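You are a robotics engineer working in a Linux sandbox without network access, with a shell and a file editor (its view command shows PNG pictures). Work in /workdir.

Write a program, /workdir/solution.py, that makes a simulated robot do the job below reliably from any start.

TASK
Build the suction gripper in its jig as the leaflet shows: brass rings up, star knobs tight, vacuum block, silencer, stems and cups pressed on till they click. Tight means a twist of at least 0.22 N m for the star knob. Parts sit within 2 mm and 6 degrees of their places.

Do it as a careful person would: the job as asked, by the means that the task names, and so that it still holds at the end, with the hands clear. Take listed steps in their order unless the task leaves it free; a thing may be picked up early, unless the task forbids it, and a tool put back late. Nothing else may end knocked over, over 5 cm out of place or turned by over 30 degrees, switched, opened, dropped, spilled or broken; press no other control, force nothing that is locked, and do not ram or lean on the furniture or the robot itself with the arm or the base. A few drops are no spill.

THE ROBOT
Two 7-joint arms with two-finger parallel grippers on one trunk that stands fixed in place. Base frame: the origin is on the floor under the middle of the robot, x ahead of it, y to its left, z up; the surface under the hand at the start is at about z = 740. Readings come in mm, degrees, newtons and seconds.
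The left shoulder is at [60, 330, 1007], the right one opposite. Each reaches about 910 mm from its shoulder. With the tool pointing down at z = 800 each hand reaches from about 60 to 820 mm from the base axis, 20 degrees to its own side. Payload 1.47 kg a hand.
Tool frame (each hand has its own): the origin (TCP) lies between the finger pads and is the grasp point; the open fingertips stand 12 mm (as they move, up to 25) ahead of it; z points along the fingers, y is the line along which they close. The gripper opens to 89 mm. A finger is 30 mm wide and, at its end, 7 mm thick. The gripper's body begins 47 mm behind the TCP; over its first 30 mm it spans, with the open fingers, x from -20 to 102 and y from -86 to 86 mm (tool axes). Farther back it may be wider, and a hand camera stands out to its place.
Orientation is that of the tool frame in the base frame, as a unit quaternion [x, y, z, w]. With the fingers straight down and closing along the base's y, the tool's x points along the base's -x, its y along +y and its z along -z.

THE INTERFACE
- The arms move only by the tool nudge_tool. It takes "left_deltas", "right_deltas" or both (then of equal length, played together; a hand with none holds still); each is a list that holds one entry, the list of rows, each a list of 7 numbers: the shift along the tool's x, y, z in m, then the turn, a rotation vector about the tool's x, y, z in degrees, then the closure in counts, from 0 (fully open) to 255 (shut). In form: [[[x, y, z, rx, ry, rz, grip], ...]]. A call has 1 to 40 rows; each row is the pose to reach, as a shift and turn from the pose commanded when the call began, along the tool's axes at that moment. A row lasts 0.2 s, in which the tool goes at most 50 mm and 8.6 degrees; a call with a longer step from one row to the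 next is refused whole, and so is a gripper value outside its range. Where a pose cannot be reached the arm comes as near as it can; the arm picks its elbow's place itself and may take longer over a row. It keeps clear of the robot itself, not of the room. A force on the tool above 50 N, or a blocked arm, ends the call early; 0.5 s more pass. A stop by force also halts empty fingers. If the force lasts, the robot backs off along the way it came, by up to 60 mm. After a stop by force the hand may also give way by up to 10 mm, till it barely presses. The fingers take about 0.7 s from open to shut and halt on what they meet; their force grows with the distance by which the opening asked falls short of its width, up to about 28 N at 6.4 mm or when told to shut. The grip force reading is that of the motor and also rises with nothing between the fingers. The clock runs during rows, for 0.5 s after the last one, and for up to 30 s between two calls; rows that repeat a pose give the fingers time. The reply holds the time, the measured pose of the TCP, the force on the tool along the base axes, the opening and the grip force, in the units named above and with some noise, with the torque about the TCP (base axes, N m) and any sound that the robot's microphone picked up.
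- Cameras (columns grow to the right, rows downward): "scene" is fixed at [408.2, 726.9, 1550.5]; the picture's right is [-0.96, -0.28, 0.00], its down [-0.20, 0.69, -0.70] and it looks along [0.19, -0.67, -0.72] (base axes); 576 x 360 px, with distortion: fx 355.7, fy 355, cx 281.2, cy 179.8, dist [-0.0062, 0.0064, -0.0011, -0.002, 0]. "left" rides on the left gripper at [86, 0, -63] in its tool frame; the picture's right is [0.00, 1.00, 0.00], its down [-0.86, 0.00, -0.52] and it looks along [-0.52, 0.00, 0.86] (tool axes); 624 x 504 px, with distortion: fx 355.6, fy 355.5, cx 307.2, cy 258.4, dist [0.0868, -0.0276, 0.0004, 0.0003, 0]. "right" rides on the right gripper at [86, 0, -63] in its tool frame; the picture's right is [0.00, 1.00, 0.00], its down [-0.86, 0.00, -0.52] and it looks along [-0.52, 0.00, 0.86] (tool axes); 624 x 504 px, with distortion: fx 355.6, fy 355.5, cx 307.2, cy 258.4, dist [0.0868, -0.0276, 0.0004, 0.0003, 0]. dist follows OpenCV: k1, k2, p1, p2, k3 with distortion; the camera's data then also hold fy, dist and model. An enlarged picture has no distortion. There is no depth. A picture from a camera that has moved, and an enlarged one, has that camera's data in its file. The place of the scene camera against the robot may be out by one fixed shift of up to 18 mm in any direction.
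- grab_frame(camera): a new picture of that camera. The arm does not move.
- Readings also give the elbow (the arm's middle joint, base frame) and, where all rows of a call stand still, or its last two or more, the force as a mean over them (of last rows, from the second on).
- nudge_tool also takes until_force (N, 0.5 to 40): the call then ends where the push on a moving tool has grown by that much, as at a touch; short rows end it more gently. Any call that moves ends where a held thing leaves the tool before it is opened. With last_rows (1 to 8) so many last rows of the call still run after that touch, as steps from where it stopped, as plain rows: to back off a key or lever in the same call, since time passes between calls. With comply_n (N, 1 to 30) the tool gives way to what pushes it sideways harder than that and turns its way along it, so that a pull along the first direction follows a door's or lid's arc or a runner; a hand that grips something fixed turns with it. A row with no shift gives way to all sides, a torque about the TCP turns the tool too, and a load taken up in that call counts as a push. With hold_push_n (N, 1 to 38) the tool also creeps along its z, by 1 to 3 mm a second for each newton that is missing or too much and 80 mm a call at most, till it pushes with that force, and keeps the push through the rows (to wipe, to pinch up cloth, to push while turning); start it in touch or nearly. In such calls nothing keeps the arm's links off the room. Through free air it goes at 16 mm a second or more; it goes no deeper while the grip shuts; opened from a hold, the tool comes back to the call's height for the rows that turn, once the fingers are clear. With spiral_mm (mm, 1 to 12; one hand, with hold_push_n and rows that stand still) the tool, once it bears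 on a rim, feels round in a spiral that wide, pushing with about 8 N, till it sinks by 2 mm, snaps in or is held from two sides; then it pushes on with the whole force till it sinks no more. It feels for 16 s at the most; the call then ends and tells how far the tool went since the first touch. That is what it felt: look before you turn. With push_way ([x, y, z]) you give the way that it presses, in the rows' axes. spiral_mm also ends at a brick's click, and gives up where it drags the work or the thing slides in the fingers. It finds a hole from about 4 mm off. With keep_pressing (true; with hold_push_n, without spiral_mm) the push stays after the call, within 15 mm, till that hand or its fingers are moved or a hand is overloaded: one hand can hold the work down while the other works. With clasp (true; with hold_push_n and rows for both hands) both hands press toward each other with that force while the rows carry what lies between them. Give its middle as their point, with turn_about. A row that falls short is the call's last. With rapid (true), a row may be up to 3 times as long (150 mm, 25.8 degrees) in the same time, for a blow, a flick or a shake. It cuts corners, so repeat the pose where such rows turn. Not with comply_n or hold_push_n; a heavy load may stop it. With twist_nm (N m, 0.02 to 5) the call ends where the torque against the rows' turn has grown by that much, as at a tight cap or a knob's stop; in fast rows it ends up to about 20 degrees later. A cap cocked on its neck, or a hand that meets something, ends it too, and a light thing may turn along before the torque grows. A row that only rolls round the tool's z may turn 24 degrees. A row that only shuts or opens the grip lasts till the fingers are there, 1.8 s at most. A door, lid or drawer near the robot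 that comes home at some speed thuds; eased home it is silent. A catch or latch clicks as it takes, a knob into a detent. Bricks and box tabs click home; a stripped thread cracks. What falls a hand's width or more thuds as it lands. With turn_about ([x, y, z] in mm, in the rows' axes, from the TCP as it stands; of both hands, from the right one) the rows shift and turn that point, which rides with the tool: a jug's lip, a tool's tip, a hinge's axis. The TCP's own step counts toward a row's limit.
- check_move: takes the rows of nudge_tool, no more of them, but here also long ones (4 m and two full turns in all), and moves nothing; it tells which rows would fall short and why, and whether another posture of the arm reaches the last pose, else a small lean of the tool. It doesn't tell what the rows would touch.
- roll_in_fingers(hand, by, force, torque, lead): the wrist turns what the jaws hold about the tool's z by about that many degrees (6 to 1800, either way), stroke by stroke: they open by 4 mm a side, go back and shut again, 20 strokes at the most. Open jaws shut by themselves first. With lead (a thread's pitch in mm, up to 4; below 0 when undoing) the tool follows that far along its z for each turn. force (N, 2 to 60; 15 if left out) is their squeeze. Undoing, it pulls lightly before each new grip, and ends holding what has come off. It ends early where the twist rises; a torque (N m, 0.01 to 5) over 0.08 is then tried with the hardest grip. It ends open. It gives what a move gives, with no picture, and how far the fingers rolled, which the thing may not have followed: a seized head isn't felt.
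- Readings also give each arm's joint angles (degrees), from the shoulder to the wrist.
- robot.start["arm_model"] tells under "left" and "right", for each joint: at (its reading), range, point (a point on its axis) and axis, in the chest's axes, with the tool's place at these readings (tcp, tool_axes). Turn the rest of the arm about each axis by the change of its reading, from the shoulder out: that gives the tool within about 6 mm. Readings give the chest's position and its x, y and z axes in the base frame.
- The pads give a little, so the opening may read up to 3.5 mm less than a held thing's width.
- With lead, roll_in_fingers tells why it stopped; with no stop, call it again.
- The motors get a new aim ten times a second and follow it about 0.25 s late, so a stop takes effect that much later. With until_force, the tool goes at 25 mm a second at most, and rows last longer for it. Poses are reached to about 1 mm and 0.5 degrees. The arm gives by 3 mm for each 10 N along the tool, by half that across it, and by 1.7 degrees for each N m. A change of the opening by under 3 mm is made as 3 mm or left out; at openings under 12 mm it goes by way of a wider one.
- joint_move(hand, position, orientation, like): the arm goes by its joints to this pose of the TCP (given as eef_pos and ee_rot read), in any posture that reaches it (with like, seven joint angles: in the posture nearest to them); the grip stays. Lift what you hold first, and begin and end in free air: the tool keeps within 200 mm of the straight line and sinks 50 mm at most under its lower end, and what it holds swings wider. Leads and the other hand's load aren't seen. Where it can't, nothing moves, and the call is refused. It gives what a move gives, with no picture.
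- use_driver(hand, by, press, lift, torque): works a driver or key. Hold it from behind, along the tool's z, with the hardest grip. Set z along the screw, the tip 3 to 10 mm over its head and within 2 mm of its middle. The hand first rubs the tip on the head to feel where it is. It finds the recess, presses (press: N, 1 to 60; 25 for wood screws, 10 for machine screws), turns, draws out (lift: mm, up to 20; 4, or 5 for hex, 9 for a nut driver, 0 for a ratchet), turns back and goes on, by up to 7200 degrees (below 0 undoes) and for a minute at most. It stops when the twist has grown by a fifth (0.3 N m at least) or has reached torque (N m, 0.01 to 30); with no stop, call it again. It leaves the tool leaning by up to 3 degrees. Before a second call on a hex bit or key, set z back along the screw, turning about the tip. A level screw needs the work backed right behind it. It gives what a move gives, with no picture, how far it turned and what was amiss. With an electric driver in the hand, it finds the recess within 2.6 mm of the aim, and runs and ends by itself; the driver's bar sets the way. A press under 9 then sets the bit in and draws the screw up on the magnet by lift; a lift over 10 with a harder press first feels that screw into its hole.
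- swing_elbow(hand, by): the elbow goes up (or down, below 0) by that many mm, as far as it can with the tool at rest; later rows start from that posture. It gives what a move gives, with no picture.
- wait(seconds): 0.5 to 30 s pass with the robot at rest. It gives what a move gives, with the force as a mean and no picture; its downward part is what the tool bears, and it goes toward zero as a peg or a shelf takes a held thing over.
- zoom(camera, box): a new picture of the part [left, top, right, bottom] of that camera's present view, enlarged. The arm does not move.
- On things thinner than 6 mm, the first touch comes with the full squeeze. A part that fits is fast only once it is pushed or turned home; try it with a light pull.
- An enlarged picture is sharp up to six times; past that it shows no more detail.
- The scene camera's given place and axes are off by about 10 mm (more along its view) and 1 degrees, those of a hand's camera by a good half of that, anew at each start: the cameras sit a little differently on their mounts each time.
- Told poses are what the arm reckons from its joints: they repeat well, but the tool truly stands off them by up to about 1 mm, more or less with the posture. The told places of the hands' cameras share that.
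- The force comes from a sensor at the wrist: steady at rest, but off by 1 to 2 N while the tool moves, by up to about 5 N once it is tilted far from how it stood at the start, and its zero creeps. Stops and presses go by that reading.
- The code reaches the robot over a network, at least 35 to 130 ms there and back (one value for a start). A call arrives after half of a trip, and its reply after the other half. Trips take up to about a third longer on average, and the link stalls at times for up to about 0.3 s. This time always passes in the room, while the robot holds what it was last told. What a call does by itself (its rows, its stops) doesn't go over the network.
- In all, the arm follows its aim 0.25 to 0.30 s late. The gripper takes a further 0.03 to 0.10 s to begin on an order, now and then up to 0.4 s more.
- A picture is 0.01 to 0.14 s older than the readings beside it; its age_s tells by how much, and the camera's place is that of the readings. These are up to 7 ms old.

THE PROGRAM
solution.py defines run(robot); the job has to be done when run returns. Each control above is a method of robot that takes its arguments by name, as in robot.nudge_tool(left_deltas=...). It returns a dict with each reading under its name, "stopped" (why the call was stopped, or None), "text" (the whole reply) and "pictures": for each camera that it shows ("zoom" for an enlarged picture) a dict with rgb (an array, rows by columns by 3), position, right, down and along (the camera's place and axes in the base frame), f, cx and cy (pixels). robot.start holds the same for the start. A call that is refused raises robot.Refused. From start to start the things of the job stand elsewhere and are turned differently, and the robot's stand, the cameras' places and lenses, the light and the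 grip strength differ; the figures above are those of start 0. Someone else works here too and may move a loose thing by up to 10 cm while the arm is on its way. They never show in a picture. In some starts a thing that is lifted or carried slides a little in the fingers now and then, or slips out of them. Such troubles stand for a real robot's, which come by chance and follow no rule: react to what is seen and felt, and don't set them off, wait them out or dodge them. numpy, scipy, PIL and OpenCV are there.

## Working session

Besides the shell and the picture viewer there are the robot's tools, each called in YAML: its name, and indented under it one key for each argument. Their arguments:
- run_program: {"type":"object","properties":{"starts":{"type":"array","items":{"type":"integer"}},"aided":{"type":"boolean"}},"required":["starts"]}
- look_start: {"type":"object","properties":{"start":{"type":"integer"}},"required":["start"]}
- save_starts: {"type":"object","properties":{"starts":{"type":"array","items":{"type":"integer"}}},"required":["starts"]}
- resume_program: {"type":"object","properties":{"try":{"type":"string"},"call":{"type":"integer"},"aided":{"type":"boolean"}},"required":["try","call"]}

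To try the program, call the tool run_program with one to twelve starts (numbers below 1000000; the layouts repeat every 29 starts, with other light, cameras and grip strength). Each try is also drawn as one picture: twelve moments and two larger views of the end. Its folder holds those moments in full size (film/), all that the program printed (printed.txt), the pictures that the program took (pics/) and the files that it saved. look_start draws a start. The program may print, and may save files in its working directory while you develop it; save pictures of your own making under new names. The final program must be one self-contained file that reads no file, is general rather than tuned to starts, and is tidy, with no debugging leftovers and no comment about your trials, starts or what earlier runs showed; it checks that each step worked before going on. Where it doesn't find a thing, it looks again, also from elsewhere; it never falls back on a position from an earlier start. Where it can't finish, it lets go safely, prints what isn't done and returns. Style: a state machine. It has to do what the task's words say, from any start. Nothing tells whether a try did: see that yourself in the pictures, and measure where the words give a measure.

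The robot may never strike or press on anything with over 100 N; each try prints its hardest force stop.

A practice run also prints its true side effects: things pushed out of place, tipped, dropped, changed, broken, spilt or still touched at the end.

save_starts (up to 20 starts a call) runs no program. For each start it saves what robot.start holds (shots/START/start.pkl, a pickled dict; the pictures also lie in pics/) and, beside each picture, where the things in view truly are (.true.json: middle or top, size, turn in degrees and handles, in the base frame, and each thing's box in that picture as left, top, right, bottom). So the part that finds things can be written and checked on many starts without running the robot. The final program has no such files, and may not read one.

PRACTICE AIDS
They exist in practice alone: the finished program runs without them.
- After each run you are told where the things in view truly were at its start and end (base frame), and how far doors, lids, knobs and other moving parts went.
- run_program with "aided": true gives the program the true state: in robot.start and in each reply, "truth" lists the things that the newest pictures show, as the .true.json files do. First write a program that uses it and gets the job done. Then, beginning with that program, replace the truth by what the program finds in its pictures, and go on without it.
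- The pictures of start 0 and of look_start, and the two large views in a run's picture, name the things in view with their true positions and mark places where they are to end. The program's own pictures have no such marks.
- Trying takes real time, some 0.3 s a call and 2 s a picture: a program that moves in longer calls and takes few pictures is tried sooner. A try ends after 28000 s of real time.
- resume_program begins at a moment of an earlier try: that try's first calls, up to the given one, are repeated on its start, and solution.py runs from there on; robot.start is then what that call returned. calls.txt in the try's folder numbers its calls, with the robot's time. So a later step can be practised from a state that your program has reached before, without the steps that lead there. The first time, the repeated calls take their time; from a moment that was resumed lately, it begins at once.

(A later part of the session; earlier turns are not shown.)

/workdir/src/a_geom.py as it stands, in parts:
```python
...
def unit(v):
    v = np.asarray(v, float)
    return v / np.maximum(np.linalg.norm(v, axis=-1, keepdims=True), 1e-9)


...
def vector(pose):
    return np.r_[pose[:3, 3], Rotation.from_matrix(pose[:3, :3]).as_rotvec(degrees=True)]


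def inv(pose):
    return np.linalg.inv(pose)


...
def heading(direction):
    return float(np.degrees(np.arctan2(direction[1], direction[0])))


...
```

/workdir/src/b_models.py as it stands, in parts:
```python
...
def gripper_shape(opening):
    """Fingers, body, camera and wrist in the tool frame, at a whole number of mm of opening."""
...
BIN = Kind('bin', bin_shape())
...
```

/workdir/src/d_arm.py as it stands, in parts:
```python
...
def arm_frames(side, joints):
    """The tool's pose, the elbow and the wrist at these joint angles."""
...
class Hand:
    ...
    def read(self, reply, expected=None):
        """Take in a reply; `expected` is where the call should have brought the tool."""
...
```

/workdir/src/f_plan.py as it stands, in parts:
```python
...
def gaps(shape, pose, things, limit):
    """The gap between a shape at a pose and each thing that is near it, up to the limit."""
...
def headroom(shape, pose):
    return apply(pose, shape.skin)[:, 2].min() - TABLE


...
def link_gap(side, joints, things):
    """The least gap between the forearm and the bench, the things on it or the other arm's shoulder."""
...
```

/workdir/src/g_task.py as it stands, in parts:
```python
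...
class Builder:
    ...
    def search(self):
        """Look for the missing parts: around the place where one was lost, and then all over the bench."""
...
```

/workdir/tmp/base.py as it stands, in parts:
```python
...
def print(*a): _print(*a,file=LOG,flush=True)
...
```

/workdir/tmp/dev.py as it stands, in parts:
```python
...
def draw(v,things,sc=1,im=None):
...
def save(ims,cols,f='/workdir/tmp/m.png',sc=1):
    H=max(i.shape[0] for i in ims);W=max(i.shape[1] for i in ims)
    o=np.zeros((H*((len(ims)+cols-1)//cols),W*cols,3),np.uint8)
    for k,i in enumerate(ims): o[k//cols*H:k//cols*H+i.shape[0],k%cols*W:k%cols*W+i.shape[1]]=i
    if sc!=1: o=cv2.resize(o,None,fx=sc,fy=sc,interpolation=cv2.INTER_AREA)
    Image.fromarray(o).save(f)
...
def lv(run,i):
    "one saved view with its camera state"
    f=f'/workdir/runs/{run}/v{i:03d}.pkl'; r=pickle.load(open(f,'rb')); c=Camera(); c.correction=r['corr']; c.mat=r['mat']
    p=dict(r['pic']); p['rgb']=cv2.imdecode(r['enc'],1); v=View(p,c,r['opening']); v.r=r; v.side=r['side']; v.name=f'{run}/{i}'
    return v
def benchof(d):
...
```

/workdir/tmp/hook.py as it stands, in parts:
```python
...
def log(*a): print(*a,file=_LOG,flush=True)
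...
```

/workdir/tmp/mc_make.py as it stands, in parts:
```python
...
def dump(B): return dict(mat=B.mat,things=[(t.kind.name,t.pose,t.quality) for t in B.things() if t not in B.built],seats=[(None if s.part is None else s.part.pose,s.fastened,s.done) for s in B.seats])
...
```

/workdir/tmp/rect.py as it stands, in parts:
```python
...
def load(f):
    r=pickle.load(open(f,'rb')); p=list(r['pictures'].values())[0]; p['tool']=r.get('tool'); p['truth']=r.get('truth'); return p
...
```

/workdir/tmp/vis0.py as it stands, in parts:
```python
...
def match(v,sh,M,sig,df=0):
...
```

```bash
cd /workdir; grep -E 'STATE pick| drive ' runs/058_start81/log.txt | awk '/STATE pick/{split($3,a,"="); t=a[2]} t>700 && t<1125' | cut -c1-190; ls runs/058_start81/film; python3 - <<'E'
exec(open('tmp/dev.py').read())
v=lv('058_start81',135)
for n,p,q in v.r['bench']['things']:
    if n in('bin','leaflet','rack','jig'): print(n,p[:3,3],heading(p[:,0]),q)
E
```

```text
STATE pick t=709.9 call 278 real=1119 cpu=93 rss=391 silencer r at [ 592. -198.  748.] q 0.00 tilt 0 w 16/28 sw 0 cost 0.3 least 1.0 -> seat [468.   0. 806.] tilt 90 op 28 sw 40 cost 0.4
    712.9 #279 r drive [ 599.1 -186.1  836.1] err [ 0.1 -0.2 -0.3] F [-0.1  0.7 -0.4] T -0.01 op 13.6 J [ 16  25  -1 105   0  49 -45] 
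    724.8 #287 r drive [ 448.2 -229.   949.5] err [ 0.4 -0.4  0.1] F [-0.6 -0.1  0.2] T 0.07 op 15.6 J [  7   5  35 126 -50  86  24] 
    728.2 #288 r drive [449.5   0.3 903.4] err [-0.   0.  -0.1] F [-0.5  0.5  0.1] T -0.09 op 15.6 J [  -1   42   66  144 -134  111  145] 
    747.5 #305 r drive [ 451.7    1.  1040.8] err [ 0.2 -0.1 -0.2] F [-0.1  0.4  0.3] T -0.06 op 28.4 J [ -28   38   98  145 -129  106  128] 
    751.0 #306 r drive [ 468.     0.4 1059.3] err [ 0.1  0.3 -0.2] F [-0.2  0.   0.2] T -0.01 op 28.4 J [39  8  0 92  0 78  0] 
    752.2 #307 r drive [467.8   0.2 909.7] err [-0.5 -0.1 -0.3] F [-0.4  0.2  0. ] T -0.01 op 28.4 J [ 38  14   1 110   0  57   0] 
STATE pick t=773.4 call 327 real=1207 cpu=102 rss=391 cup stem l at [262. -83. 749.] q 0.76 tilt 0 w 16/28 sw 0 cost 2.0 least 1.0 -> seat [537. -85. 792.] tilt 92 op 28 sw 0 cost 0.0
    781.1 #328 r drive [ 338.8 -559.9 1051.6] err [-0.2  0.1  0. ] F [-0.5  0.   0. ] T 0.0 op 0.0 J [-50 -40  -2 146  27  57 -64] 
    784.2 #329 l drive [261.  -97.3 836.7] err [-0.5 -0.6  0.3] F [0.4 0.1 0.2] T 0.0 op 52.0 J [ 64  11   1 126   0  42 -26] 
    795.3 #337 l drive [317.3 -96.3 890.5] err [-0.4 -0.   0.4] F [ 0.3 -0.1 -0.4] T 0.0 op 15.6 J [ 60  10  -2 118   1  52 -32] 
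    799.0 #338 l drive [546.7 -69.  966.6] err [-0.1  0.4  0.5] F [-3.4 -0.5 -0.3] T 0.42 op 15.6 J [  15   52    0   76   83  103 -128] 
    799.9 #339 l drive [547.  -70.  897.4] err [ 0.3 -0.6  1.2] F [-3.5 -0.7 -0.1] T 0.4 op 15.6 J [  15   60    1   72   81  102 -133] 
    809.0 #347 l drive [548.2 -68.3 952.5] err [0.2 0.1 0.2] F [-3.3 -0.5  0.9] T 0.39 op 28.4 J [  13   53    4   75   80  101 -130] 
    812.3 #348 l drive [537.5 -85.1 977.6] err [ 0.3 -0.   0.4] F [0.1 0.1 0.2] T 0.0 op 28.4 J [42 33 -1 70  0 76  0] 
    813.2 #349 l drive [537.6 -85.3 907.4] err [ 0.1 -0.  -0.1] F [ 0.2 -0.1 -0.5] T 0.01 op 28.4 J [41 35  0 78  0 67  0] 
STATE pick t=841.6 call 374 real=1312 cpu=109 rss=391 cup stem l at [ 298. -170.  749.] q 0.70 tilt 0 w 18/30 sw 0 cost 0.8 least 1.0 -> seat [539.  86. 792.] tilt 92 op 30 sw 0 cost 1.3
    849.6 #375 l drive [ 295.6 -168.6  836.7] err [-0.2 -0.2  0.2] F [ 0.3 -0.1 -0.2] T 0.01 op 0.0 J [  61   24    4  108   -2   48 -144] 
    860.5 #383 l drive [ 331.2 -169.6  970.8] err [ 0.2 -0.5 -0. ] F [0.8 0.  0. ] T 0.01 op 17.7 J [  57   18    5   93   -2   68 -148] 
    863.6 #384 l drive [ 548.2  100.4 1034.7] err [ 0.3 -0.8  0.2] F [-3.2 -0.4  0.5] T 0.39 op 17.7 J [  -2   42    0   82   73  118 -127] 
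    865.5 #385 l drive [547.1 100.5 884.5] err [-0.6 -0.7 -0.3] F [-3.  -0.3  0.7] T 0.37 op 17.7 J [  -2   57    1   78   68  113 -139] 
    875.8 #393 l drive [547.9 102.  940.5] err [-0.3  0.3  0.6] F [-2.8 -0.6  0.7] T 0.34 op 30.4 J [  -2   50    1   81   69  114 -136] 
    879.4 #394 l drive [538.6  85.6 978.1] err [ 0.  -0.1  0.8] F [0.8 0.1 0.2] T -0.01 op 30.4 J [ 29  12  -2 100   1  67   0] 
    880.4 #395 l drive [538.8  85.6 907.4] err [ 0.1 -0.  -0.1] F [0.1 0.  0.1] T 0.0 op 30.4 J [ 29  16  -2 107   1  57   0] 
STATE pick t=904.3 call 417 real=1406 cpu=115 rss=391 cup stem l at [ 306. -313.  748.] q 0.76 tilt 0 w 18/30 sw 0 cost 0.9 least 1.0 -> seat [398. -84. 792.] tilt 92 op 30 sw 40 cost 1.7
    908.8 #418 l drive [ 306.9 -315.5  836.8] err [-0.7 -0.2  0.3] F [ 0.5 -0.5  0.2] T 0.0 op 0.0 J [68 54  1 57 -1 68 22] 
    919.1 #426 l drive [ 334.  -313.1  888.9] err [ 0.2  0.  -0.2] F [ 0.8 -0.3 -0.6] T -0.01 op 17.7 J [66 55  2 48 -1 76 20] 
    922.0 #429 l drive [ 297.9 -270.8  861.9] err [-0.4 -0.9  0.6] F [-2.3 -0.9  0.7] T 0.04 op 17.7 J [38 51 22 74 37 71 54] 
    923.7 #430 l drive [ 331.  -245.4  954.1] err [0.4 0.2 0.7] F [-3.5 -0.6  0.5] T 0.37 op 17.7 J [ 10  48  42 100  76  66  87] 
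    926.1 #431 l drive [389.3 -68.7 953.9] err [0.2 0.6 0.2] F [-2.1  0.2 -0.7] T 0.27 op 17.7 J [-46  44  82 151 154  55 150] 
    927.2 #432 l drive [388.8 -69.  884.8] err [-0.  -0.3  0. ] F [-2.2  0.3 -0.5] T 0.26 op 17.7 J [-32  47  64 149 147  64 149] 
    937.8 #440 l drive [ 389.9  -71.1 1018.5] err [ 0.  -0.2 -0.1] F [-2.1  0.5 -0.2] T 0.24 op 30.4 J [-54  54  96 149 162  44 140] 
    941.7 #441 l drive [ 397.8  -84.2 1057.2] err [ 0.4 -0.1  0.3] F [-0.3  0.1  0.1] T 0.0 op 30.4 J [48 10  3 90  0 79  0] 
    942.9 #442 l drive [397.3 -84.7 907.1] err [-0.4 -0.3 -0.4] F [0.1 0.4 0.3] T 0.01 op 30.4 J [ 48  16   4 107  -1  57   1] 
STATE pick t=961.4 call 460 real=1486 cpu=119 rss=391 cup stem r at [ 640. -330.  749.] q 0.60 tilt 0 w 18/30 sw 0 cost 2.3 least 1.0 -> seat [398.  85. 792.] tilt 92 op 30 sw -15 cost 2.9
    965.7 #461 l drive [ 338.7  560.3 1051.3] err [-0.3  0.3 -0.3] F [ 0.7  0.5 -0.2] T -0.04 op 0.0 J [-50 -40  -2 146  28  57 -63] 
    969.8 #462 r drive [ 640.1 -332.8  896.3] err [ 0.3  0.1 -0. ] F [-0.5 -0.3  0.1] T 0.01 op 0.0 J [  1  25  -2  96   1  59 100] 
    970.7 #463 r drive [ 639.7 -332.6  836.4] err [-0.2  0.3 -0.1] F [-0.6  0.1 -0.5] T 0.0 op 0.0 J [ -1  29   1 100   0  51 101] 
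    984.5 #472 r drive [ 580.6 -261.7  896.9] err [-0.4 -0.4 -0.2] F [-0.6  0.1 -0.2] T 0.05 op 17.7 J [ 56  22 -27 127 -84  63 -35] 
    986.7 #474 r drive [551.6 -97.1 954.3] err [-0.6  0.4  0.1] F [-0.2  0.1 -0.4] T -0.02 op 17.7 J [  85   17  -42  141 -125   70 -104] 
    988.8 #475 r drive [386.8  74.  941.9] err [-0.2  0.2  0.1] F [ 0.1  0.4 -0.5] T -0.03 op 17.7 J [ 114   12  -57  154 -167   74 -173] 
    990.0 #476 r drive [386.   73.  884.1] err [ 0.4  0.2 -0.7] F [0.  0.1 0. ] T -0.01 op 17.7 J [ 100   22  -40  152 -162   79 -170] 
    999.7 #484 r drive [385.6  71.2 940.4] err [-0.4 -0.3  0.4] F [0.4 0.4 0.2] T -0.01 op 30.4 J [ 139   31  -76  153 -159   66 -158] 
    1003.6 #485 r drive [397.9  85.5 978. ] err [-0.3  0.3  0.8] F [-0.3 -0.2  0.3] T 0.0 op 30.4 J [ 51  12   0 101   0  67   0] 
    1004.6 #486 r drive [398.5  85.2 906.6] err [ 0.2 -0.1 -0.9] F [-0.6 -0.1  0.1] T -0.01 op 30.4 J [ 50  16   1 107   0  57   0] 
STATE pick t=1023.3 call 504 real=1569 cpu=124 rss=391 suction cup r at [599. -69. 751.] q 0.65 tilt 0 w 30/42 sw 0 cost 0.0 least 1.0 -> seat [538. -85. 832.] tilt 0 op 42 sw 0 cost 0.0
    1027.1 #505 r drive [599.5 -69.2 844.8] err [ 0.7 -0.3 -0. ] F [-0.5  0.1  0.2] T 0.01 op 0.0 J [ 25  32   1  93   0  55 -34] 
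    1037.5 #513 r drive [538.  -84.6 931. ] err [-0.1  0.5  0.2] F [-0.1  0.2 -1. ] T -0.01 op 22.4 J [ 25  15   2 105  -1  61 -33] 
    1048.3 #521 r drive [537.8 -84.8 921.1] err [-0.5  0.6 -0.2] F [-0.2 -0.1  0. ] T 0.0 op 42.0 J [ 28  15  -1 105   0  60   0] 
STATE pick t=1072.5 call 543 real=1647 cpu=129 rss=391 suction cup r at [359. -32. 751.] q 0.74 tilt 0 w 30/42 sw 0 cost 0.0 least 1.0 -> seat [539.  85. 832.] tilt 0 op 42 sw 0 cost 0.0
    1076.2 #544 r drive [358.2 -32.5 844.9] err [-0.4 -0.3  0.1] F [-0.3  0.4  0.1] T 0.01 op 10.0 J [ 41   2   4 137   0  41 -45] 
    1087.4 #552 r drive [538.8  85.  990.9] err [-0.   0.4  0.4] F [-0.3 -0.1 -0.1] T 0.0 op 22.8 J [ 40  33   0  67   0  79 -49] 
    1088.4 #553 r drive [538.9  85.  930.4] err [-0.2  0.1 -0.3] F [-0.4 -0.3 -0.4] T 0.01 op 22.8 J [ 40  34   1  75   0  70 -49] 
    1098.7 #561 r drive [539.3  84.6 921.1] err [ 0.  -0.2 -0.1] F [-0.4  0.4  0. ] T 0.01 op 42.3 J [40 34  1 77 -1 69  0] 
STATE pick t=1120.3 call 581 real=1716 cpu=132 rss=391 suction cup r at [ 617. -129.  751.] q 0.98 tilt 0 w 30/42 sw 0 cost 0.0 least 1.0 -> seat [398. -85. 832.] tilt 0 op 42 sw 0 cost 0.0
    1122.9 #582 r drive [ 616.5 -129.9  844.6] err [-0.3 -0.8 -0.3] F [ 0.   0.5 -0.4] T 0.0 op 10.4 J [19 30  0 96  0 54  4] 
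    1132.7 #590 r drive [ 616.8 -169.8 1001.9] err [-0.1  0.3  0.4] F [-0.4  0.8  0.1] T -0.03 op 54.4 J [  3  17   3  95  32  69 -97] 
00_0s.png
01_40s.png
02_106s.png
03_138s.png
04_202s.png
05_319s.png
06_577s.png
07_822s.png
08_1128s.png
09_1322s.png
10_1547s.png
11_1782s.png
jig [468.73   0.59 740.  ] -0.11881539838130448 0.7522000670433044
rack [ 518.32 -268.85  740.  ] -0.015143507635449001 1.7977192401885986
bin [ 785.84 -444.43  740.  ] 4.884113024081556 1.354258418083191
leaflet [708.32  69.71 740.  ] -5.7930309994414255 2.379695177078247
```

```bash
cd /workdir; n=$(grep -n 'STATE pick.*call 460' runs/058_start81/log.txt | head -1 | cut -d: -f1); sed -n "$((n)),$((n+26))p" runs/058_start81/log.txt | cut -c1-260; python3 - <<'E'
exec(open('tmp/dev.py').read())
import re
L=open('runs/058_start81/log.txt').read().split('\n')
i0=next(i for i,l in enumerate(L) if 'STATE pick' in l and 'call 460' in l)
vs=[int(re.search(r'view (\d+)',l)[1]) for l in L[i0:] if 'view' in l and 'zoom' not in l][:9]
print(vs)
ims=[]
for n in vs[:6]:
    v=lv('058_start81',n); B=benchof(v.r['bench']); ims.append(draw(v,B.fixtures))
save(ims,3,sc=0.75)
E
```

```text
STATE pick t=961.4 call 460 real=1486 cpu=119 rss=391 cup stem r at [ 640. -330.  749.] q 0.60 tilt 0 w 18/30 sw 0 cost 2.3 least 1.0 -> seat [398.  85. 792.] tilt 92 op 30 sw -15 cost 2.9
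    965.7 #461 l drive [ 338.7  560.3 1051.3] err [-0.3  0.3 -0.3] F [ 0.7  0.5 -0.2] T -0.04 op 0.0 J [-50 -40  -2 146  28  57 -63] 
    969.8 #462 r drive [ 640.1 -332.8  896.3] err [ 0.3  0.1 -0. ] F [-0.5 -0.3  0.1] T 0.01 op 0.0 J [  1  25  -2  96   1  59 100] 
    970.7 #463 r drive [ 639.7 -332.6  836.4] err [-0.2  0.3 -0.1] F [-0.6  0.1 -0.5] T 0.0 op 0.0 J [ -1  29   1 100   0  51 101] 
    971.9 #464 r move_fingers [ 639.4 -332.8  836.8] err [-0.4  0.   0.3] F [ 0.   0.1 -0.5] T 0.0 op 29.9 J [ -1  29   1 100   0  51 101] 
      view 111 right 
      view 112 right zoom
  CONFIRM cup stem  q 0.84 moved 0.5 
    973.3 #467 r grasp [ 640.  -332.1  821.1] err [-0.3  0.5 -0.4] F [-1.  -0.1 -0.4] T 0.0 op 29.9 J [ -1  31   1 100   0  49 102] 
    976.3 #468 r grasp [ 640.  -332.3  766.4] err [-0.3  0.3 -0.1] F [-0.4  0.6 -0.2] T 0.01 op 29.9 J [  0  36   0 101   0  42 102] 
    977.7 #469 r move_fingers [ 640.  -332.4  766.6] err [-0.2  0.1  0.1] F [-0.5  0.6  0. ] T 0.0 op 17.7 J [  0  36   0 101   0  43 102] 
    979.2 #470 r pick [ 640.6 -332.8  821.9] err [ 0.4 -0.3  0.4] F [-0.5  0.3 -0.6] T 0.0 op 17.7 J [  0  31   0 100   0  50 101] 
STATE insert t=979.2 call 470 real=1502 cpu=120 rss=391 
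    REFUSED joint_move it found no way there; nothing moved
    984.5 #472 r drive [ 580.6 -261.7  896.9] err [-0.4 -0.4 -0.2] F [-0.6  0.1 -0.2] T 0.05 op 17.7 J [ 56  22 -27 127 -84  63 -35] 
    REFUSED joint_move it found no way there; nothing moved
    986.7 #474 r drive [551.6 -97.1 954.3] err [-0.6  0.4  0.1] F [-0.2  0.1 -0.4] T -0.02 op 17.7 J [  85   17  -42  141 -125   70 -104] 
    988.8 #475 r drive [386.8  74.  941.9] err [-0.2  0.2  0.1] F [ 0.1  0.4 -0.5] T -0.03 op 17.7 J [ 114   12  -57  154 -167   74 -173] 
    990.0 #476 r drive [386.   73.  884.1] err [ 0.4  0.2 -0.7] F [0.  0.1 0. ] T -0.01 op 17.7 J [ 100   22  -40  152 -162   79 -170] 
    991.4 #477 r insert [385.6  72.9 850.6] err [0.  0.1 0.3] F [-0.1  0.2 -0.1] T -0.03 op 17.7 J [ 104   34  -40  150 -156   81 -162] 
      view 113 right 
      view 114 right zoom
  HELD cup stem shift [-0.6 -0.3  0.3] turn [ 0.  -0.1 -0.2] q 0.94 
  DRIFT [0.75, -0.32, -1.27, 0.46, 0.02, 0.19] q 0.90 beam [ 0.5  0.5  0.  -0.   0.  -0.1]
    993.2 #480 r sinks_in [385.9  71.1 830.9] err [-0.1  0.2 -0.1] F [-0.2  0.2  0.1] T -0.05 op 17.7 J [ 106   41  -40  148 -152   82 -157] 
    995.4 #481 r sinks_in [386.   71.2 816.7] err [0.  0.3 0.2] F [ 0.2 -0.1  1.8] T -0.02 op 17.7 J [ 108   46  -40  147 -149   82 -154] 
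  SINK cup stem True h -1.3 [0.  0.3]Traceback (most recent call last):
  File "<stdin>", line 5, in <module>
TypeError: 'NoneType' object is not subscriptable
```

View /workdir/tmp/m.png

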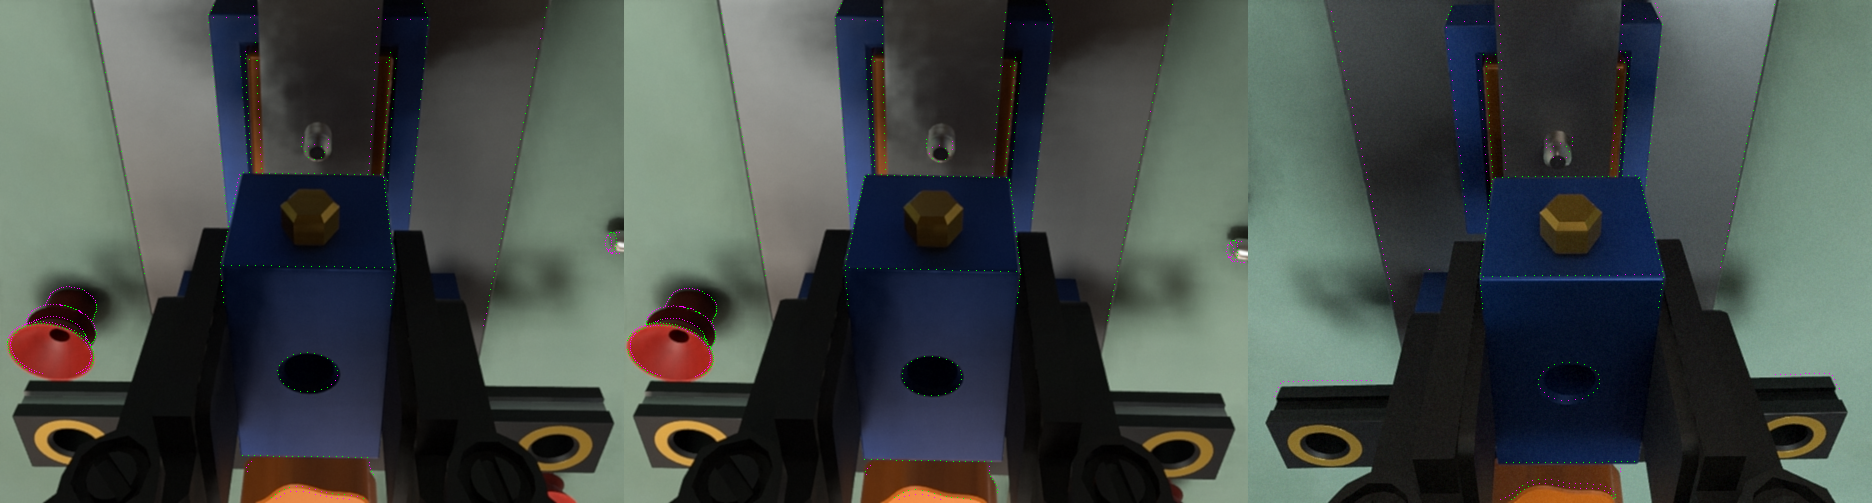

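```bash
cd /workdir; sed -n 470,477p runs/058_start81/calls.txt; python3 - <<'E'
exec(open('tmp/dev.py').read())
ims=[]
for n in (111,113,115,119,121,135):
    v=lv('058_start81',n); B=benchof(v.r['bench']); ims.append(draw(v,B.fixtures))
save(ims,3,sc=0.75)
E
```

```text
470 986.7 s joint_move
471 988.8 s joint_move
472 990.0 s joint_move
473 991.4 s nudge_tool
474 991.4 s grab_frame
475 991.5 s zoom
476 993.2 s nudge_tool
477 995.4 s nudge_tool
```

View /workdir/tmp/m.png

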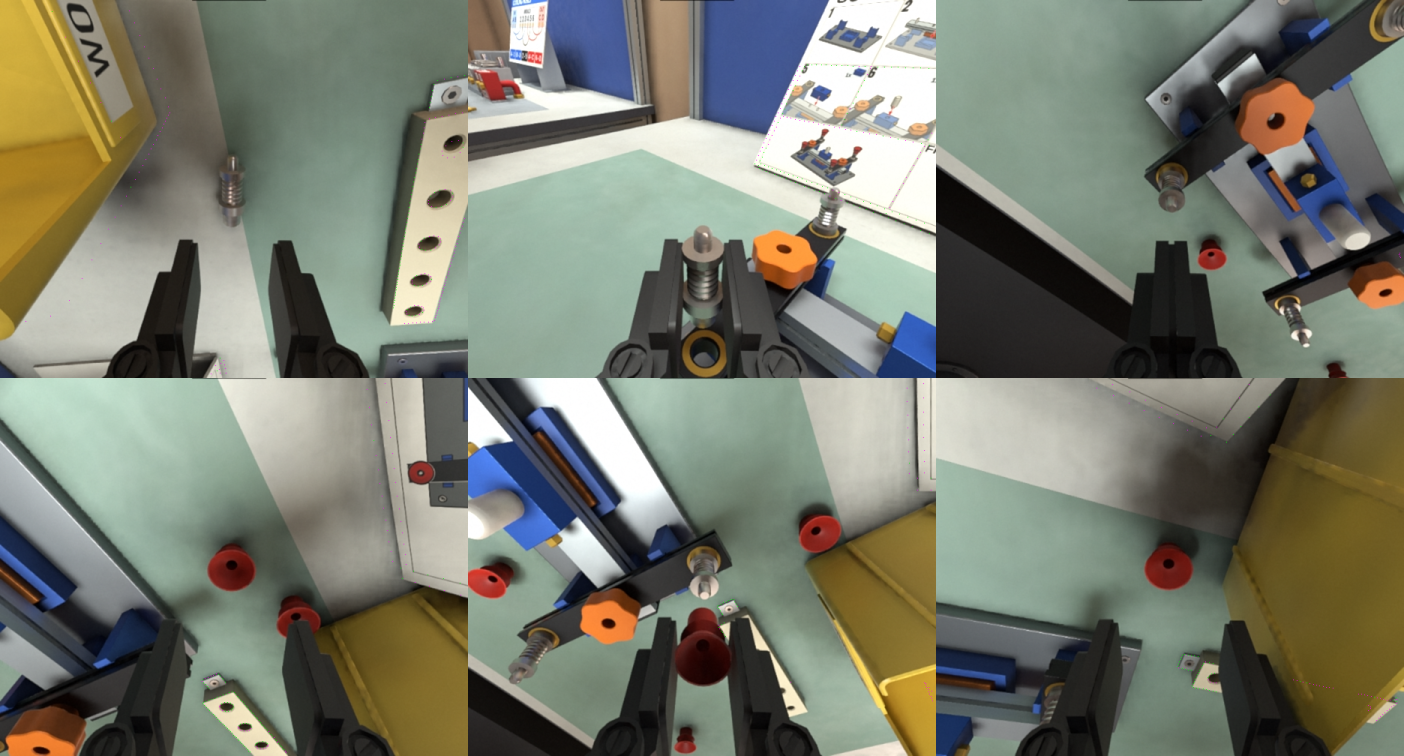

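```bash
cd /workdir; sed -n 464,471p runs/058_start81/calls.txt; cat > tmp/t9.py <<'E'
exec(open('tmp/dev.py').read())
v=lv('058_start81',111); B=benchof(v.r['bench']); bin_=[t for t in B.fixtures if t.kind is BIN][0]
a=np.array([0,31,0,100,0,50,101.]); b=np.array([114,12,-57,154,-167,74,-173.])
G=gripper_shape(18)
for k in np.linspace(0,0.6,25):
    j=a+(b-a)*k; T,e,w=arm_frames('right',j)
    print('%.3f'%k,T[:3,3].round(),'z',T[:3,2].round(2),'gap',round(min(gaps(G,T,[bin_],60),default=60),1),'link',round(link_gap('right',j,[bin_])),'low',round(headroom(G,T)),'wrist',w.round())
E
python3 tmp/t9.py; grep -c REFUSED runs/05[368]_*/log.txt runs/04[89]_*/log.txt | awk -F: '{printf "%s ",$2}'; grep -h REFUSED runs/05[368]_*/log.txt runs/04[89]_*/log.txt | cut -c1-150 | sort | uniq -c
```

```text
464 972.1 s zoom
465 973.3 s nudge_tool
466 976.3 s nudge_tool
467 977.7 s nudge_tool
468 979.2 s nudge_tool
469 984.5 s joint_move
470 986.7 s joint_move
471 988.8 s joint_move
0.000 [ 637. -330.  817.] z [-0.02  0.   -1.  ] gap 14.6 link 267 low 52 wrist [ 565. -330. 1065.]
0.025 [ 626. -327.  812.] z [-0.04 -0.07 -1.  ] gap 24.1 link 264 low 46 wrist [ 561. -315. 1062.]
0.050 [ 617. -325.  809.] z [-0.05 -0.14 -0.99] gap 20.2 link 261 low 41 wrist [ 555. -301. 1059.]
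0.075 [ 608. -323.  807.] z [-0.06 -0.21 -0.98] gap 18.2 link 258 low 38 wrist [ 550. -287. 1056.]
0.100 [ 600. -322.  806.] z [-0.06 -0.28 -0.96] gap 20.7 link 256 low 36 wrist [ 544. -273. 1054.]
0.125 [ 593. -322.  807.] z [-0.06 -0.35 -0.93] gap 27.4 link 253 low 36 wrist [ 537. -260. 1051.]
0.150 [ 587. -322.  808.] z [-0.04 -0.42 -0.91] gap 36.5 link 251 low 36 wrist [ 530. -248. 1049.]
0.175 [ 582. -321.  810.] z [-0.02 -0.48 -0.88] gap 51.0 link 249 low 39 wrist [ 523. -236. 1047.]
0.200 [ 578. -321.  814.] z [ 0.   -0.54 -0.84] gap 60.0 link 247 low 43 wrist [ 515. -225. 1045.]
0.225 [ 576. -321.  818.] z [ 0.04 -0.59 -0.8 ] gap 60.0 link 245 low 48 wrist [ 507. -214. 1043.]
0.250 [ 573. -320.  823.] z [ 0.08 -0.64 -0.76] gap 60.0 link 243 low 53 wrist [ 499. -203. 1041.]
0.275 [ 572. -318.  828.] z [ 0.12 -0.68 -0.72] gap 60.0 link 241 low 57 wrist [ 490. -193. 1039.]
0.300 [ 572. -316.  835.] z [ 0.17 -0.72 -0.67] gap 60.0 link 239 low 63 wrist [ 481. -184. 1037.]
0.325 [ 572. -313.  841.] z [ 0.22 -0.75 -0.63] gap 60.0 link 237 low 69 wrist [ 472. -175. 1035.]
0.350 [ 573. -309.  849.] z [ 0.27 -0.77 -0.58] gap 60.0 link 236 low 76 wrist [ 463. -166. 1034.]
0.375 [ 574. -304.  856.] z [ 0.33 -0.78 -0.53] gap 60.0 link 234 low 83 wrist [ 454. -158. 1032.]
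0.400 [ 576. -298.  864.] z [ 0.39 -0.79 -0.48] gap 60.0 link 233 low 78 wrist [ 444. -151. 1031.]
0.425 [ 577. -291.  872.] z [ 0.45 -0.78 -0.43] gap 60.0 link 231 low 73 wrist [ 435. -144. 1029.]
0.450 [ 579. -282.  880.] z [ 0.51 -0.77 -0.38] gap 60.0 link 230 low 72 wrist [ 425. -137. 1028.]
0.475 [ 581. -272.  888.] z [ 0.57 -0.75 -0.33] gap 60.0 link 229 low 72 wrist [ 415. -131. 1027.]
0.500 [ 582. -262.  896.] z [ 0.63 -0.72 -0.29] gap 60.0 link 227 low 75 wrist [ 405. -126. 1025.]
0.525 [ 583. -250.  904.] z [ 0.68 -0.69 -0.24] gap 60.0 link 226 low 77 wrist [ 395. -120. 1024.]
0.550 [ 584. -236.  911.] z [ 0.74 -0.65 -0.2 ] gap 60 link 225 low 82 wrist [ 385. -116. 1023.]
0.575 [ 584. -222.  919.] z [ 0.79 -0.6  -0.15] gap 60 link 223 low 89 wrist [ 374. -111. 1021.]
0.600 [ 583. -207.  925.] z [ 0.83 -0.54 -0.11] gap 60 link 222 low 99 wrist [ 364. -108. 1020.]
1 1 1 2 3 2 2 0 3 5 2 2 0 3 3 3 2 5 3 1 1 4 3 2 3 2 4 4 3 0 0 3 1 1 2      77     REFUSED joint_move it found no way there; nothing moved
```

```bash
cd /workdir; cat > tmp/x2.py <<'E'
def run(robot):
    r=robot.start; a=np.array(r['right_joint angles']); b=np.array([114,12,-57,154,-167,74,-173.]); print(r['time_s'],a)
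    def go(j):
        T=arm_frames('right',j)[0]
        try: r=robot.joint_move(hand='right',position=T[:3,3].tolist(),orientation=Rotation.from_matrix(T[:3,:3]).as_quat().tolist(),like=j.tolist())
        except robot.Refused as e: print('refused',e); return
        print(r['time_s'],r['right_joint angles'],r['right_force'],r['stopped'],r['text'][-200:].split('\n')[-1])
    robot.grab_frame(camera='scene')
    for k in KS:
        go(a+(b-a)*k); robot.grab_frame(camera='scene')
KS=[0.5,0.75]
E
cat src/[a-z]_*.py tmp/x2.py > solution.py
```

```text
(no output)
```

resume_program:
  try: "058_start81"
  call: 468

```text
start 81: the program ran to its end; ended at 986 s after 5 calls; force stops 0; side effects: tg bin was pushed out of place; tg stem1 is still touched; picture: runs/059_start81/film.png
truly, at the start (base frame, mm): main beam middle [640.0, 344.0, 769.0], turned 87.0 degrees; cross arm middle [580.0, 41.0, 746.0], turned 10.0 degrees; cross arm middle [329.0, 124.0, 746.0], turned -153.0 degrees; cup stem middle [263.0, -84.0, 749.0], turned -169.0 degrees; suction cup middle [359.0, -35.0, 751.0], turned -71.0 degrees; cup stem middle [642.0, -331.0, 749.0], turned -23.0 degrees; suction cup middle [618.0, -128.0, 751.0], turned -61.0 degrees; star knob middle [492.0, 236.0, 751.0], turned 72.0 degrees; cup stem middle [307.0, -313.0, 749.0], turned -125.0 degrees; suction cup middle [369.0, -343.0, 751.0], turned 13.0 degrees; cup stem middle [299.0, -171.0, 749.0], turned -132.0 degrees; suction cup middle [550.0, -101.0, 751.0], turned -82.0 degrees; star knob middle [513.0, 177.0, 751.0], turned 87.0 degrees; vacuum block middle [385.0, -247.0, 752.0], turned 104.0 degrees; silencer middle [529.0, -149.0, 748.0], turned -125.0 degrees
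truly, at the end (base frame, mm): main beam middle [470.0, 0.0, 783.0], turned 90.0 degrees; cross arm middle [471.0, -85.0, 796.0], turned 90.0 degrees; cross arm middle [470.0, 85.0, 796.0], turned -90.0 degrees; cup stem middle [541.0, -85.0, 815.0], turned 72.0 degrees; suction cup middle [359.0, -35.0, 751.0], turned -71.0 degrees; cup stem middle [573.0, -99.0, 954.0], turned 177.0 degrees; suction cup middle [618.0, -128.0, 751.0], turned -61.0 degrees; star knob middle [470.0, 85.0, 813.0], turned 14.0 degrees; cup stem middle [401.0, -85.0, 815.0], turned 131.0 degrees; cup stem middle [540.0, 86.0, 815.0], turned 49.0 degrees; suction cup middle [598.0, -68.0, 751.0], turned -85.0 degrees; star knob middle [470.0, -85.0, 813.0], turned 75.0 degrees; vacuum block middle [470.0, 0.0, 802.0], turned -90.0 degrees; silencer middle [470.0, 0.0, 823.0], turned 147.0 degrees; worn cups bin middle [717.0, -230.0, 803.0], turned -86.0 degrees; gripper leaflet middle [808.0, 61.0, 873.0], turned -95.0 degrees
979.3 [-3.000e-01  3.070e+01  0.000e+00  9.980e+01  1.000e-01  4.950e+01
  1.013e+02]
984.1 [55.3, 21.1, -26.8, 126.9, -84.0, 62.4, -35.6] [-0.2, 0.3, -0.5] None chest axes: [[1.0, 0.0, 0.0], [0.0, 1.0, 0.0], [0.0, 0.0, 1.0]]
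986.3 [82.9, 16.2, -40.0, 140.5, -125.3, 69.0, -104.8] [0.2, 0.1, -0.4] None chest axes: [[1.0, 0.0, 0.0], [0.0, 1.0, 0.0], [0.0, 0.0, 1.0]]
```

```bash
cd /workdir; ls runs/059_start81 runs/059_start81/pics runs/059_start81/film | tail -30; python3 - <<'E'
exec(open('tmp/dev.py').read())
fs=sorted(glob.glob('runs/059_start81/pics/*scene*.png'))[-3:]; print(fs)
save([cv2.resize(np.array(Image.open(f).convert('RGB'))[0:200,80:400],None,fx=2,fy=2,interpolation=cv2.INTER_CUBIC) for f in fs],3)
E
```

```text
runs/059_start81:
calls.txt
film
film.png
pics
printed.txt
solution.py

runs/059_start81/film:
00_0s.png
01_27s.png
02_88s.png
03_113s.png
04_146s.png
05_189s.png
06_252s.png
07_424s.png
08_577s.png
09_736s.png
10_966s.png
11_986s.png

runs/059_start81/pics:
513_scene.json
513_scene.png
515_scene.json
515_scene.png
517_scene.json
517_scene.png
['runs/059_start81/pics/513_scene.png', 'runs/059_start81/pics/515_scene.png', 'runs/059_start81/pics/517_scene.png']
```

View /workdir/tmp/m.png

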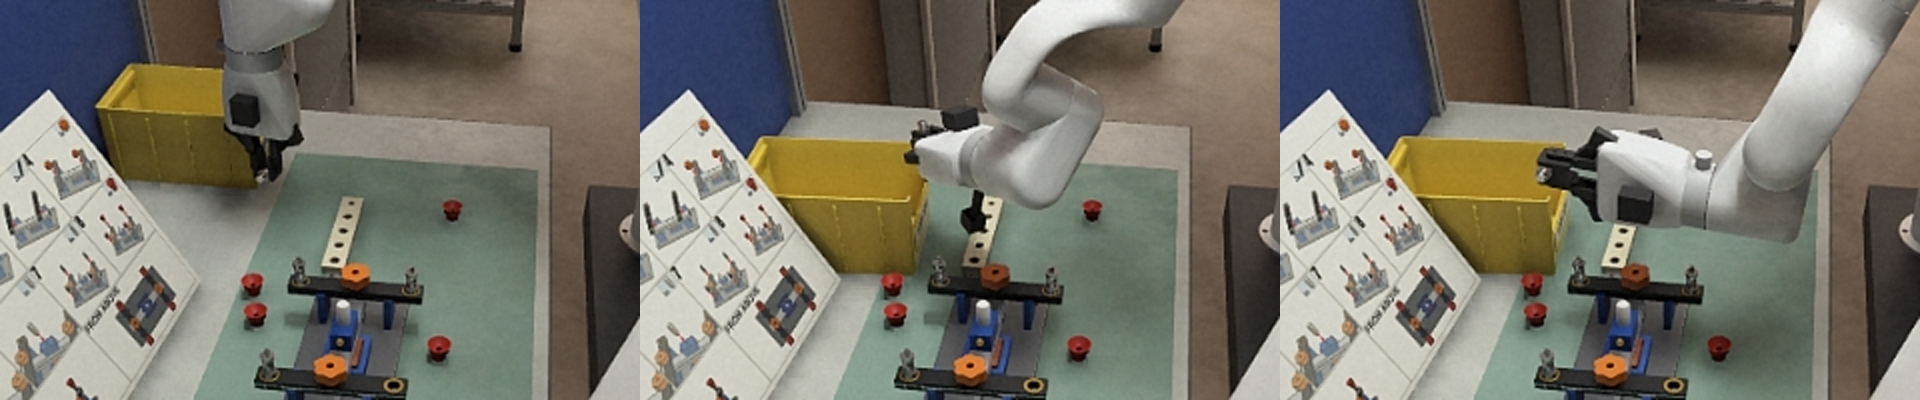

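```bash
cd /workdir; sed -i 's/^KS=.*/KS=[0.05,0.1,0.15,0.2,0.3,0.4,0.5]/' tmp/x2.py; cat src/[a-z]_*.py tmp/x2.py > solution.py
```

```text
(no output)
```

resume_program:
  try: "058_start81"
  call: 468

```text
start 81: the program ran to its end; ended at 988 s after 15 calls; force stops 0; side effects: tg stem1 is still touched; picture: runs/060_start81/film.png
truly, at the start (base frame, mm): main beam middle [640.0, 344.0, 769.0], turned 87.0 degrees; cross arm middle [580.0, 41.0, 746.0], turned 10.0 degrees; cross arm middle [329.0, 124.0, 746.0], turned -153.0 degrees; cup stem middle [263.0, -84.0, 749.0], turned -169.0 degrees; suction cup middle [359.0, -35.0, 751.0], turned -71.0 degrees; cup stem middle [642.0, -331.0, 749.0], turned -23.0 degrees; suction cup middle [618.0, -128.0, 751.0], turned -61.0 degrees; star knob middle [492.0, 236.0, 751.0], turned 72.0 degrees; cup stem middle [307.0, -313.0, 749.0], turned -125.0 degrees; suction cup middle [369.0, -343.0, 751.0], turned 13.0 degrees; cup stem middle [299.0, -171.0, 749.0], turned -132.0 degrees; suction cup middle [550.0, -101.0, 751.0], turned -82.0 degrees; star knob middle [513.0, 177.0, 751.0], turned 87.0 degrees; vacuum block middle [385.0, -247.0, 752.0], turned 104.0 degrees; silencer middle [529.0, -149.0, 748.0], turned -125.0 degrees
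truly, at the end (base frame, mm): main beam middle [470.0, 0.0, 783.0], turned 90.0 degrees; cross arm middle [471.0, -85.0, 796.0], turned 90.0 degrees; cross arm middle [470.0, 85.0, 796.0], turned -90.0 degrees; cup stem middle [541.0, -85.0, 815.0], turned 72.0 degrees; suction cup middle [359.0, -35.0, 751.0], turned -71.0 degrees; cup stem middle [595.0, -274.0, 893.0], turned 143.0 degrees; suction cup middle [618.0, -128.0, 751.0], turned -61.0 degrees; star knob middle [470.0, 85.0, 813.0], turned 14.0 degrees; cup stem middle [401.0, -85.0, 815.0], turned 131.0 degrees; suction cup middle [369.0, -343.0, 751.0], turned 13.0 degrees; cup stem middle [540.0, 86.0, 815.0], turned 49.0 degrees; suction cup middle [598.0, -68.0, 751.0], turned -85.0 degrees; star knob middle [470.0, -85.0, 813.0], turned 75.0 degrees; vacuum block middle [470.0, 0.0, 802.0], turned -90.0 degrees; silencer middle [470.0, 0.0, 823.0], turned 147.0 degrees; worn cups bin middle [790.0, -450.0, 802.0], turned -90.0 degrees
979.3 [-3.000e-01  3.070e+01  0.000e+00  9.980e+01  1.000e-01  4.950e+01
  1.013e+02]
980.5 [6.3, 29.6, -3.9, 102.8, -7.9, 50.3, 87.3] [-0.8, 0.5, -0.5] None chest axes: [[1.0, 0.0001, 0.0], [-0.0001, 1.0, 0.0], [0.0, 0.0, 1.0]]
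981.6 [8.9, 28.8, -3.3, 105.1, -17.9, 52.3, 74.9] [-0.6, -0.1, -0.1] None chest axes: [[1.0, 0.0, 0.0], [0.0, 1.0, 0.0], [0.0, 0.0, 1.0]]
982.8 [17.3, 27.8, -9.0, 108.1, -25.1, 53.1, 60.3] [-0.3, -0.2, -0.2] None chest axes: [[1.0, 0.0, 0.0], [0.0, 1.0, 0.0], [0.0, 0.0, 1.0]]
983.9 [22.2, 26.9, -11.1, 110.7, -33.6, 54.4, 46.5] [-0.4, -0.2, -0.6] None chest axes: [[1.0, 0.0, 0.0], [0.0, 1.0, 0.0], [0.0, 0.0, 1.0]]
985.3 [33.4, 25.0, -16.5, 116.1, -50.3, 56.9, 19.0] [-0.5, 0.4, -0.1] None chest axes: [[1.0, 0.0, 0.0], [0.0, 1.0, 0.0], [0.0, 0.0, 1.0]]
986.6 [43.9, 22.9, -21.1, 121.4, -67.1, 59.8, -8.5] [-0.2, -0.3, -0.7] None chest axes: [[1.0, 0.0, 0.0], [0.0, 1.0, 0.0], [0.0, 0.0, 1.0]]
988.1 [54.8, 20.9, -26.2, 126.9, -84.0, 62.6, -35.7] [-0.2, -0.2, 0.0] None chest axes: [[1.0, 0.0, 0.0], [0.0, 1.0, 0.0], [0.0, 0.0, 1.0]]
```

```bash
cd /workdir; cat > tmp/t10.py <<'E'
import re,glob,numpy as np
import matplotlib; matplotlib.use('Agg')
E
python3 -c "import matplotlib" 2>&1; cat > tmp/t10.py <<'E'
import re,glob,pickle,numpy as np
R=[]
for f in sorted(glob.glob('runs/04[89]_*/log.txt')+glob.glob('runs/05[368]_*/log.txt')):
    last={}; prev=None; refused=False
    for l in open(f):
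        m=re.match(r'\s+([\d.]+) #(\d+) ([lr]) (\w+) \[(.*?)\].* J \[(.*?)\]',l)
        if 'REFUSED' in l: refused=True; continue
        if not m:
            if l.startswith('STATE') or 'view' in l: prev=prev and (prev[0],None,None)
            continue
        t=float(m[1]); s=m[3]; J=np.array(m[6].split(),float); P=np.array(m[5].split(),float)
        if m[4]=='drive' and s in last and prev:
            R.append(dict(f=f[5:-8],n=int(m[2]),s=s,a=last[s][0],b=J,pa=last[s][1],pb=P,dt=t-prev[0],pure=prev[1]=='drive' and prev[2]==s,refused=refused))
        last[s]=(J,P); prev=(t,m[4],s); refused=False
pickle.dump(R,open('tmp/moves.pkl','wb'))
P=[r for r in R if r['pure']]; print(len(R),len(P))
D=np.array([np.abs(r['b']-r['a']) for r in P]); T=np.array([r['dt'] for r in P]); L=np.array([np.linalg.norm(r['pb']-r['pa']) for r in P])
d=D.max(1)
for lo in range(0,330,15):
    k=(d>=lo)&(d<lo+15)
    if k.any(): print(lo,k.sum(),np.percentile(T[k],(0,25,50,75,90,100)).round(1))
E
python3 tmp/t10.py
```

```text
Traceback (most recent call last):
  File "<string>", line 1, in <module>
    import matplotlib
ModuleNotFoundError: No module named 'matplotlib'
3899 845
0 393 [0.9 1.  1.  1.1 1.7 1.9]
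15 40 [1.1 1.1 1.2 1.2 1.3 2.1]
30 15 [1.4 1.5 1.8 2.2 2.4 2.9]
45 27 [1.6 1.8 1.9 1.9 2.3 2.6]
60 27 [2.1 2.2 2.3 2.4 2.4 3.3]
75 47 [2.3 2.4 2.6 3.  3.3 3.6]
90 57 [2.6 2.7 2.8 3.2 3.7 4. ]
105 43 [2.8 3.  3.1 3.2 3.5 4. ]
120 45 [3.1 3.3 3.4 3.5 4.  4.5]
135 136 [3.4 3.5 3.6 3.7 3.8 5.4]
150 7 [3.7 3.9 3.9 4.  4.  4.1]
165 1 [4.3 4.3 4.3 4.3 4.3 4.3]
180 1 [4.4 4.4 4.4 4.4 4.4 4.4]
195 3 [4.7 4.8 4.9 4.9 4.9 4.9]
210 1 [5. 5. 5. 5. 5. 5.]
255 1 [6. 6. 6. 6. 6. 6.]
285 1 [6.6 6.6 6.6 6.6 6.6 6.6]
```

```bash
cd /workdir; cat > tmp/t11.py <<'E'
exec(open('tmp/dev.py').read())
R=pickle.load(open('tmp/moves.pkl','rb')); S={'l':'left','r':'right'}
def info(r):
    ks=np.linspace(0,1,21); T=np.array([arm_frames(S[r['s']],r['a']+(r['b']-r['a'])*k)[0] for k in ks]); P=T[:,:3,3]
    r['d']=np.abs(r['b']-r['a']).max(); st=np.linalg.norm(np.diff(P,axis=0),axis=1); r['L']=st.sum(); r['vmax']=st.max()*20
    u=unit(P[-1]-P[0]+1e-9); t=np.clip((P-P[0])@u,0,np.linalg.norm(P[-1]-P[0])); r['dev']=np.linalg.norm(P-P[0]-t[:,None]*u,axis=1).max()
    r['sink']=min(P[0,2],P[-1,2])-P[:,2].min(); r['rot']=sum(np.linalg.norm(vector(inv(a)@b)[3:]) for a,b in zip(T,T[1:]))
P=[r for r in R if r['pure']]
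for r in P: info(r)
d=np.array([r['d'] for r in P]); L=np.array([r['L'] for r in P]); T=np.array([r['dt'] for r in P])
for v in (150,200,250,300):
    e=T-0.7-np.maximum(d/48.5,L/v); print(v,np.percentile(e,(1,10,50,90,97,99)).round(2))
e=T-0.7-np.maximum(d/48.5,L/250)
for i in np.argsort(-e)[:22]:
    r=P[i]; print('%.1f'%e[i],r['f'],r['n'],r['s'],'R' if r['refused'] else '-','dt %.1f d %.0f L %.0f vmax %.0f dev %.0f sink %.0f rot %.0f'%tuple(r[k] for k in('dt','d','L','vmax','dev','sink','rot')),r['a'].astype(int),r['b'].astype(int))
E
python3 tmp/t11.py
```

```text
150 [-1.3  -0.28 -0.07  0.44  0.79  1.02]
200 [-0.67 -0.13 -0.    0.66  0.9   1.09]
250 [-0.27 -0.08  0.03  0.73  0.92  1.1 ]
300 [-0.15 -0.06  0.07  0.75  0.95  1.1 ]
1.7 048_start44 390 r - dt 5.4 d 144 L 197 vmax 372 dev 86 sink 67 rot 149 [ -48   32   35  119   55   97 -144] [ 20 -11   1 127   0  64   0]
1.4 056_start74 435 r - dt 4.9 d 135 L 383 vmax 690 dev 151 sink 120 rot 157 [  1 -17   4 134   1  63   4] [ -94   37   84  135   57   76 -131]
1.4 058_start81 429 l R dt 2.9 d 38 L 80 vmax 152 dev 21 sink 14 rot 81 [66 55  2 48 -1 76 20] [38 51 22 74 37 71 54]
1.3 058_start80 374 l - dt 4.5 d 121 L 284 vmax 412 dev 77 sink 40 rot 131 [ 34  53   1  51   0  75 -13] [  -9   47    2   86   75  108 -134]
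1.2 058_start79 498 l - dt 4.0 d 102 L 186 vmax 408 dev 32 sink 31 rot 125 [ 20   1   9 129   0  49  32] [ 64  49  -2  82 -68 115 134]
1.2 053_start60 380 l - dt 3.5 d 78 L 401 vmax 596 dev 66 sink 43 rot 115 [ 64  34   2  69  -1  76 -49] [   4   42    0   82   77  114 -126]
1.2 053_start64 486 r - dt 3.5 d 79 L 378 vmax 685 dev 51 sink 13 rot 117 [  3 -12   2 143   0  49  55] [ 69  48  -2  84 -75 108 134]
1.1 058_start83 128 r - dt 3.6 d 87 L 304 vmax 360 dev 60 sink 2 rot 103 [ 24  43  -2  68   2  69 111] [ -1   1  -1 136  89  92  43]
1.1 048_start50 443 l - dt 3.9 d 102 L 189 vmax 404 dev 34 sink 25 rot 125 [ 21  -1  10 132   0  49  33] [ 64  48  -2  83 -68 115 135]
1.1 048_start45 370 r - dt 4.7 d 141 L 456 vmax 1131 dev 165 sink 124 rot 136 [ 46 -54 -36 150 -30  80 -56] [ -95   38   84  135   57   75 -130]
1.1 049_start51 316 l R dt 4.8 d 146 L 132 vmax 203 dev 17 sink 9 rot 129 [ 43  53 -18  53  15  76 157] [17 49 -8 70 45 91 11]
1.1 058_start82 461 r - dt 3.7 d 93 L 448 vmax 759 dev 50 sink 29 rot 121 [ -5   8  -1 120   0  52  38] [ 64  51  -2  79 -79 105 131]
1.1 049_start54 335 l - dt 3.7 d 93 L 342 vmax 665 dev 52 sink 34 rot 112 [ 52  24   1  98   0  57 -66] [   1   42    2   94   93   88 -136]
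1.1 056_start75 577 l - dt 4.5 d 132 L 331 vmax 512 dev 70 sink 40 rot 140 [  8  12   1 115   0  52  10] [ 73  42  -2  93 -59 120 142]
1.1 058_start79 441 r - dt 3.3 d 74 L 289 vmax 414 dev 71 sink 42 rot 107 [ 18  50  -2  43   2  84 126] [ 58  26  -2 107 -72 111 135]
1.0 058_start81 338 l - dt 3.7 d 96 L 274 vmax 548 dev 38 sink 26 rot 117 [ 60  10  -2 118   1  52 -32] [  15   52    0   76   83  103 -128]
1.0 049_start57 242 r R dt 4.7 d 145 L 91 vmax 144 dev 22 sink 20 rot 120 [   4   46   27   68  -20   71 -149] [ 34  37  11  89 -60  74  -4]
1.0 056_start75 452 r - dt 3.3 d 78 L 256 vmax 404 dev 86 sink 34 rot 111 [ 30  31   2  88  -1  61 -61] [  -9   36    0  101   74  108 -139]
1.0 058_start82 722 l - dt 4.0 d 112 L 291 vmax 368 dev 16 sink 7 rot 125 [ 25  50   2  64  30  48 -66] [ 43  -2   4 141 -82  32 -62]
1.0 053_start59 360 l - dt 3.7 d 98 L 309 vmax 604 dev 46 sink 25 rot 121 [ 50  -2   1 134   0  48 -43] [  -9   38    0  100   74  107 -141]
1.0 049_start57 408 r - dt 3.7 d 98 L 369 vmax 679 dev 49 sink 34 rot 120 [ 16  18   0 107   0  55  32] [ 73  52  -2  78 -84 100 130]
1.0 058_start84 75 l - dt 1.9 d 8 L 59 vmax 59 dev 1 sink 0 rot 1 [  44   40    0   64   -8   68 -133] [  44   42    1   70   -8   60 -131]
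```

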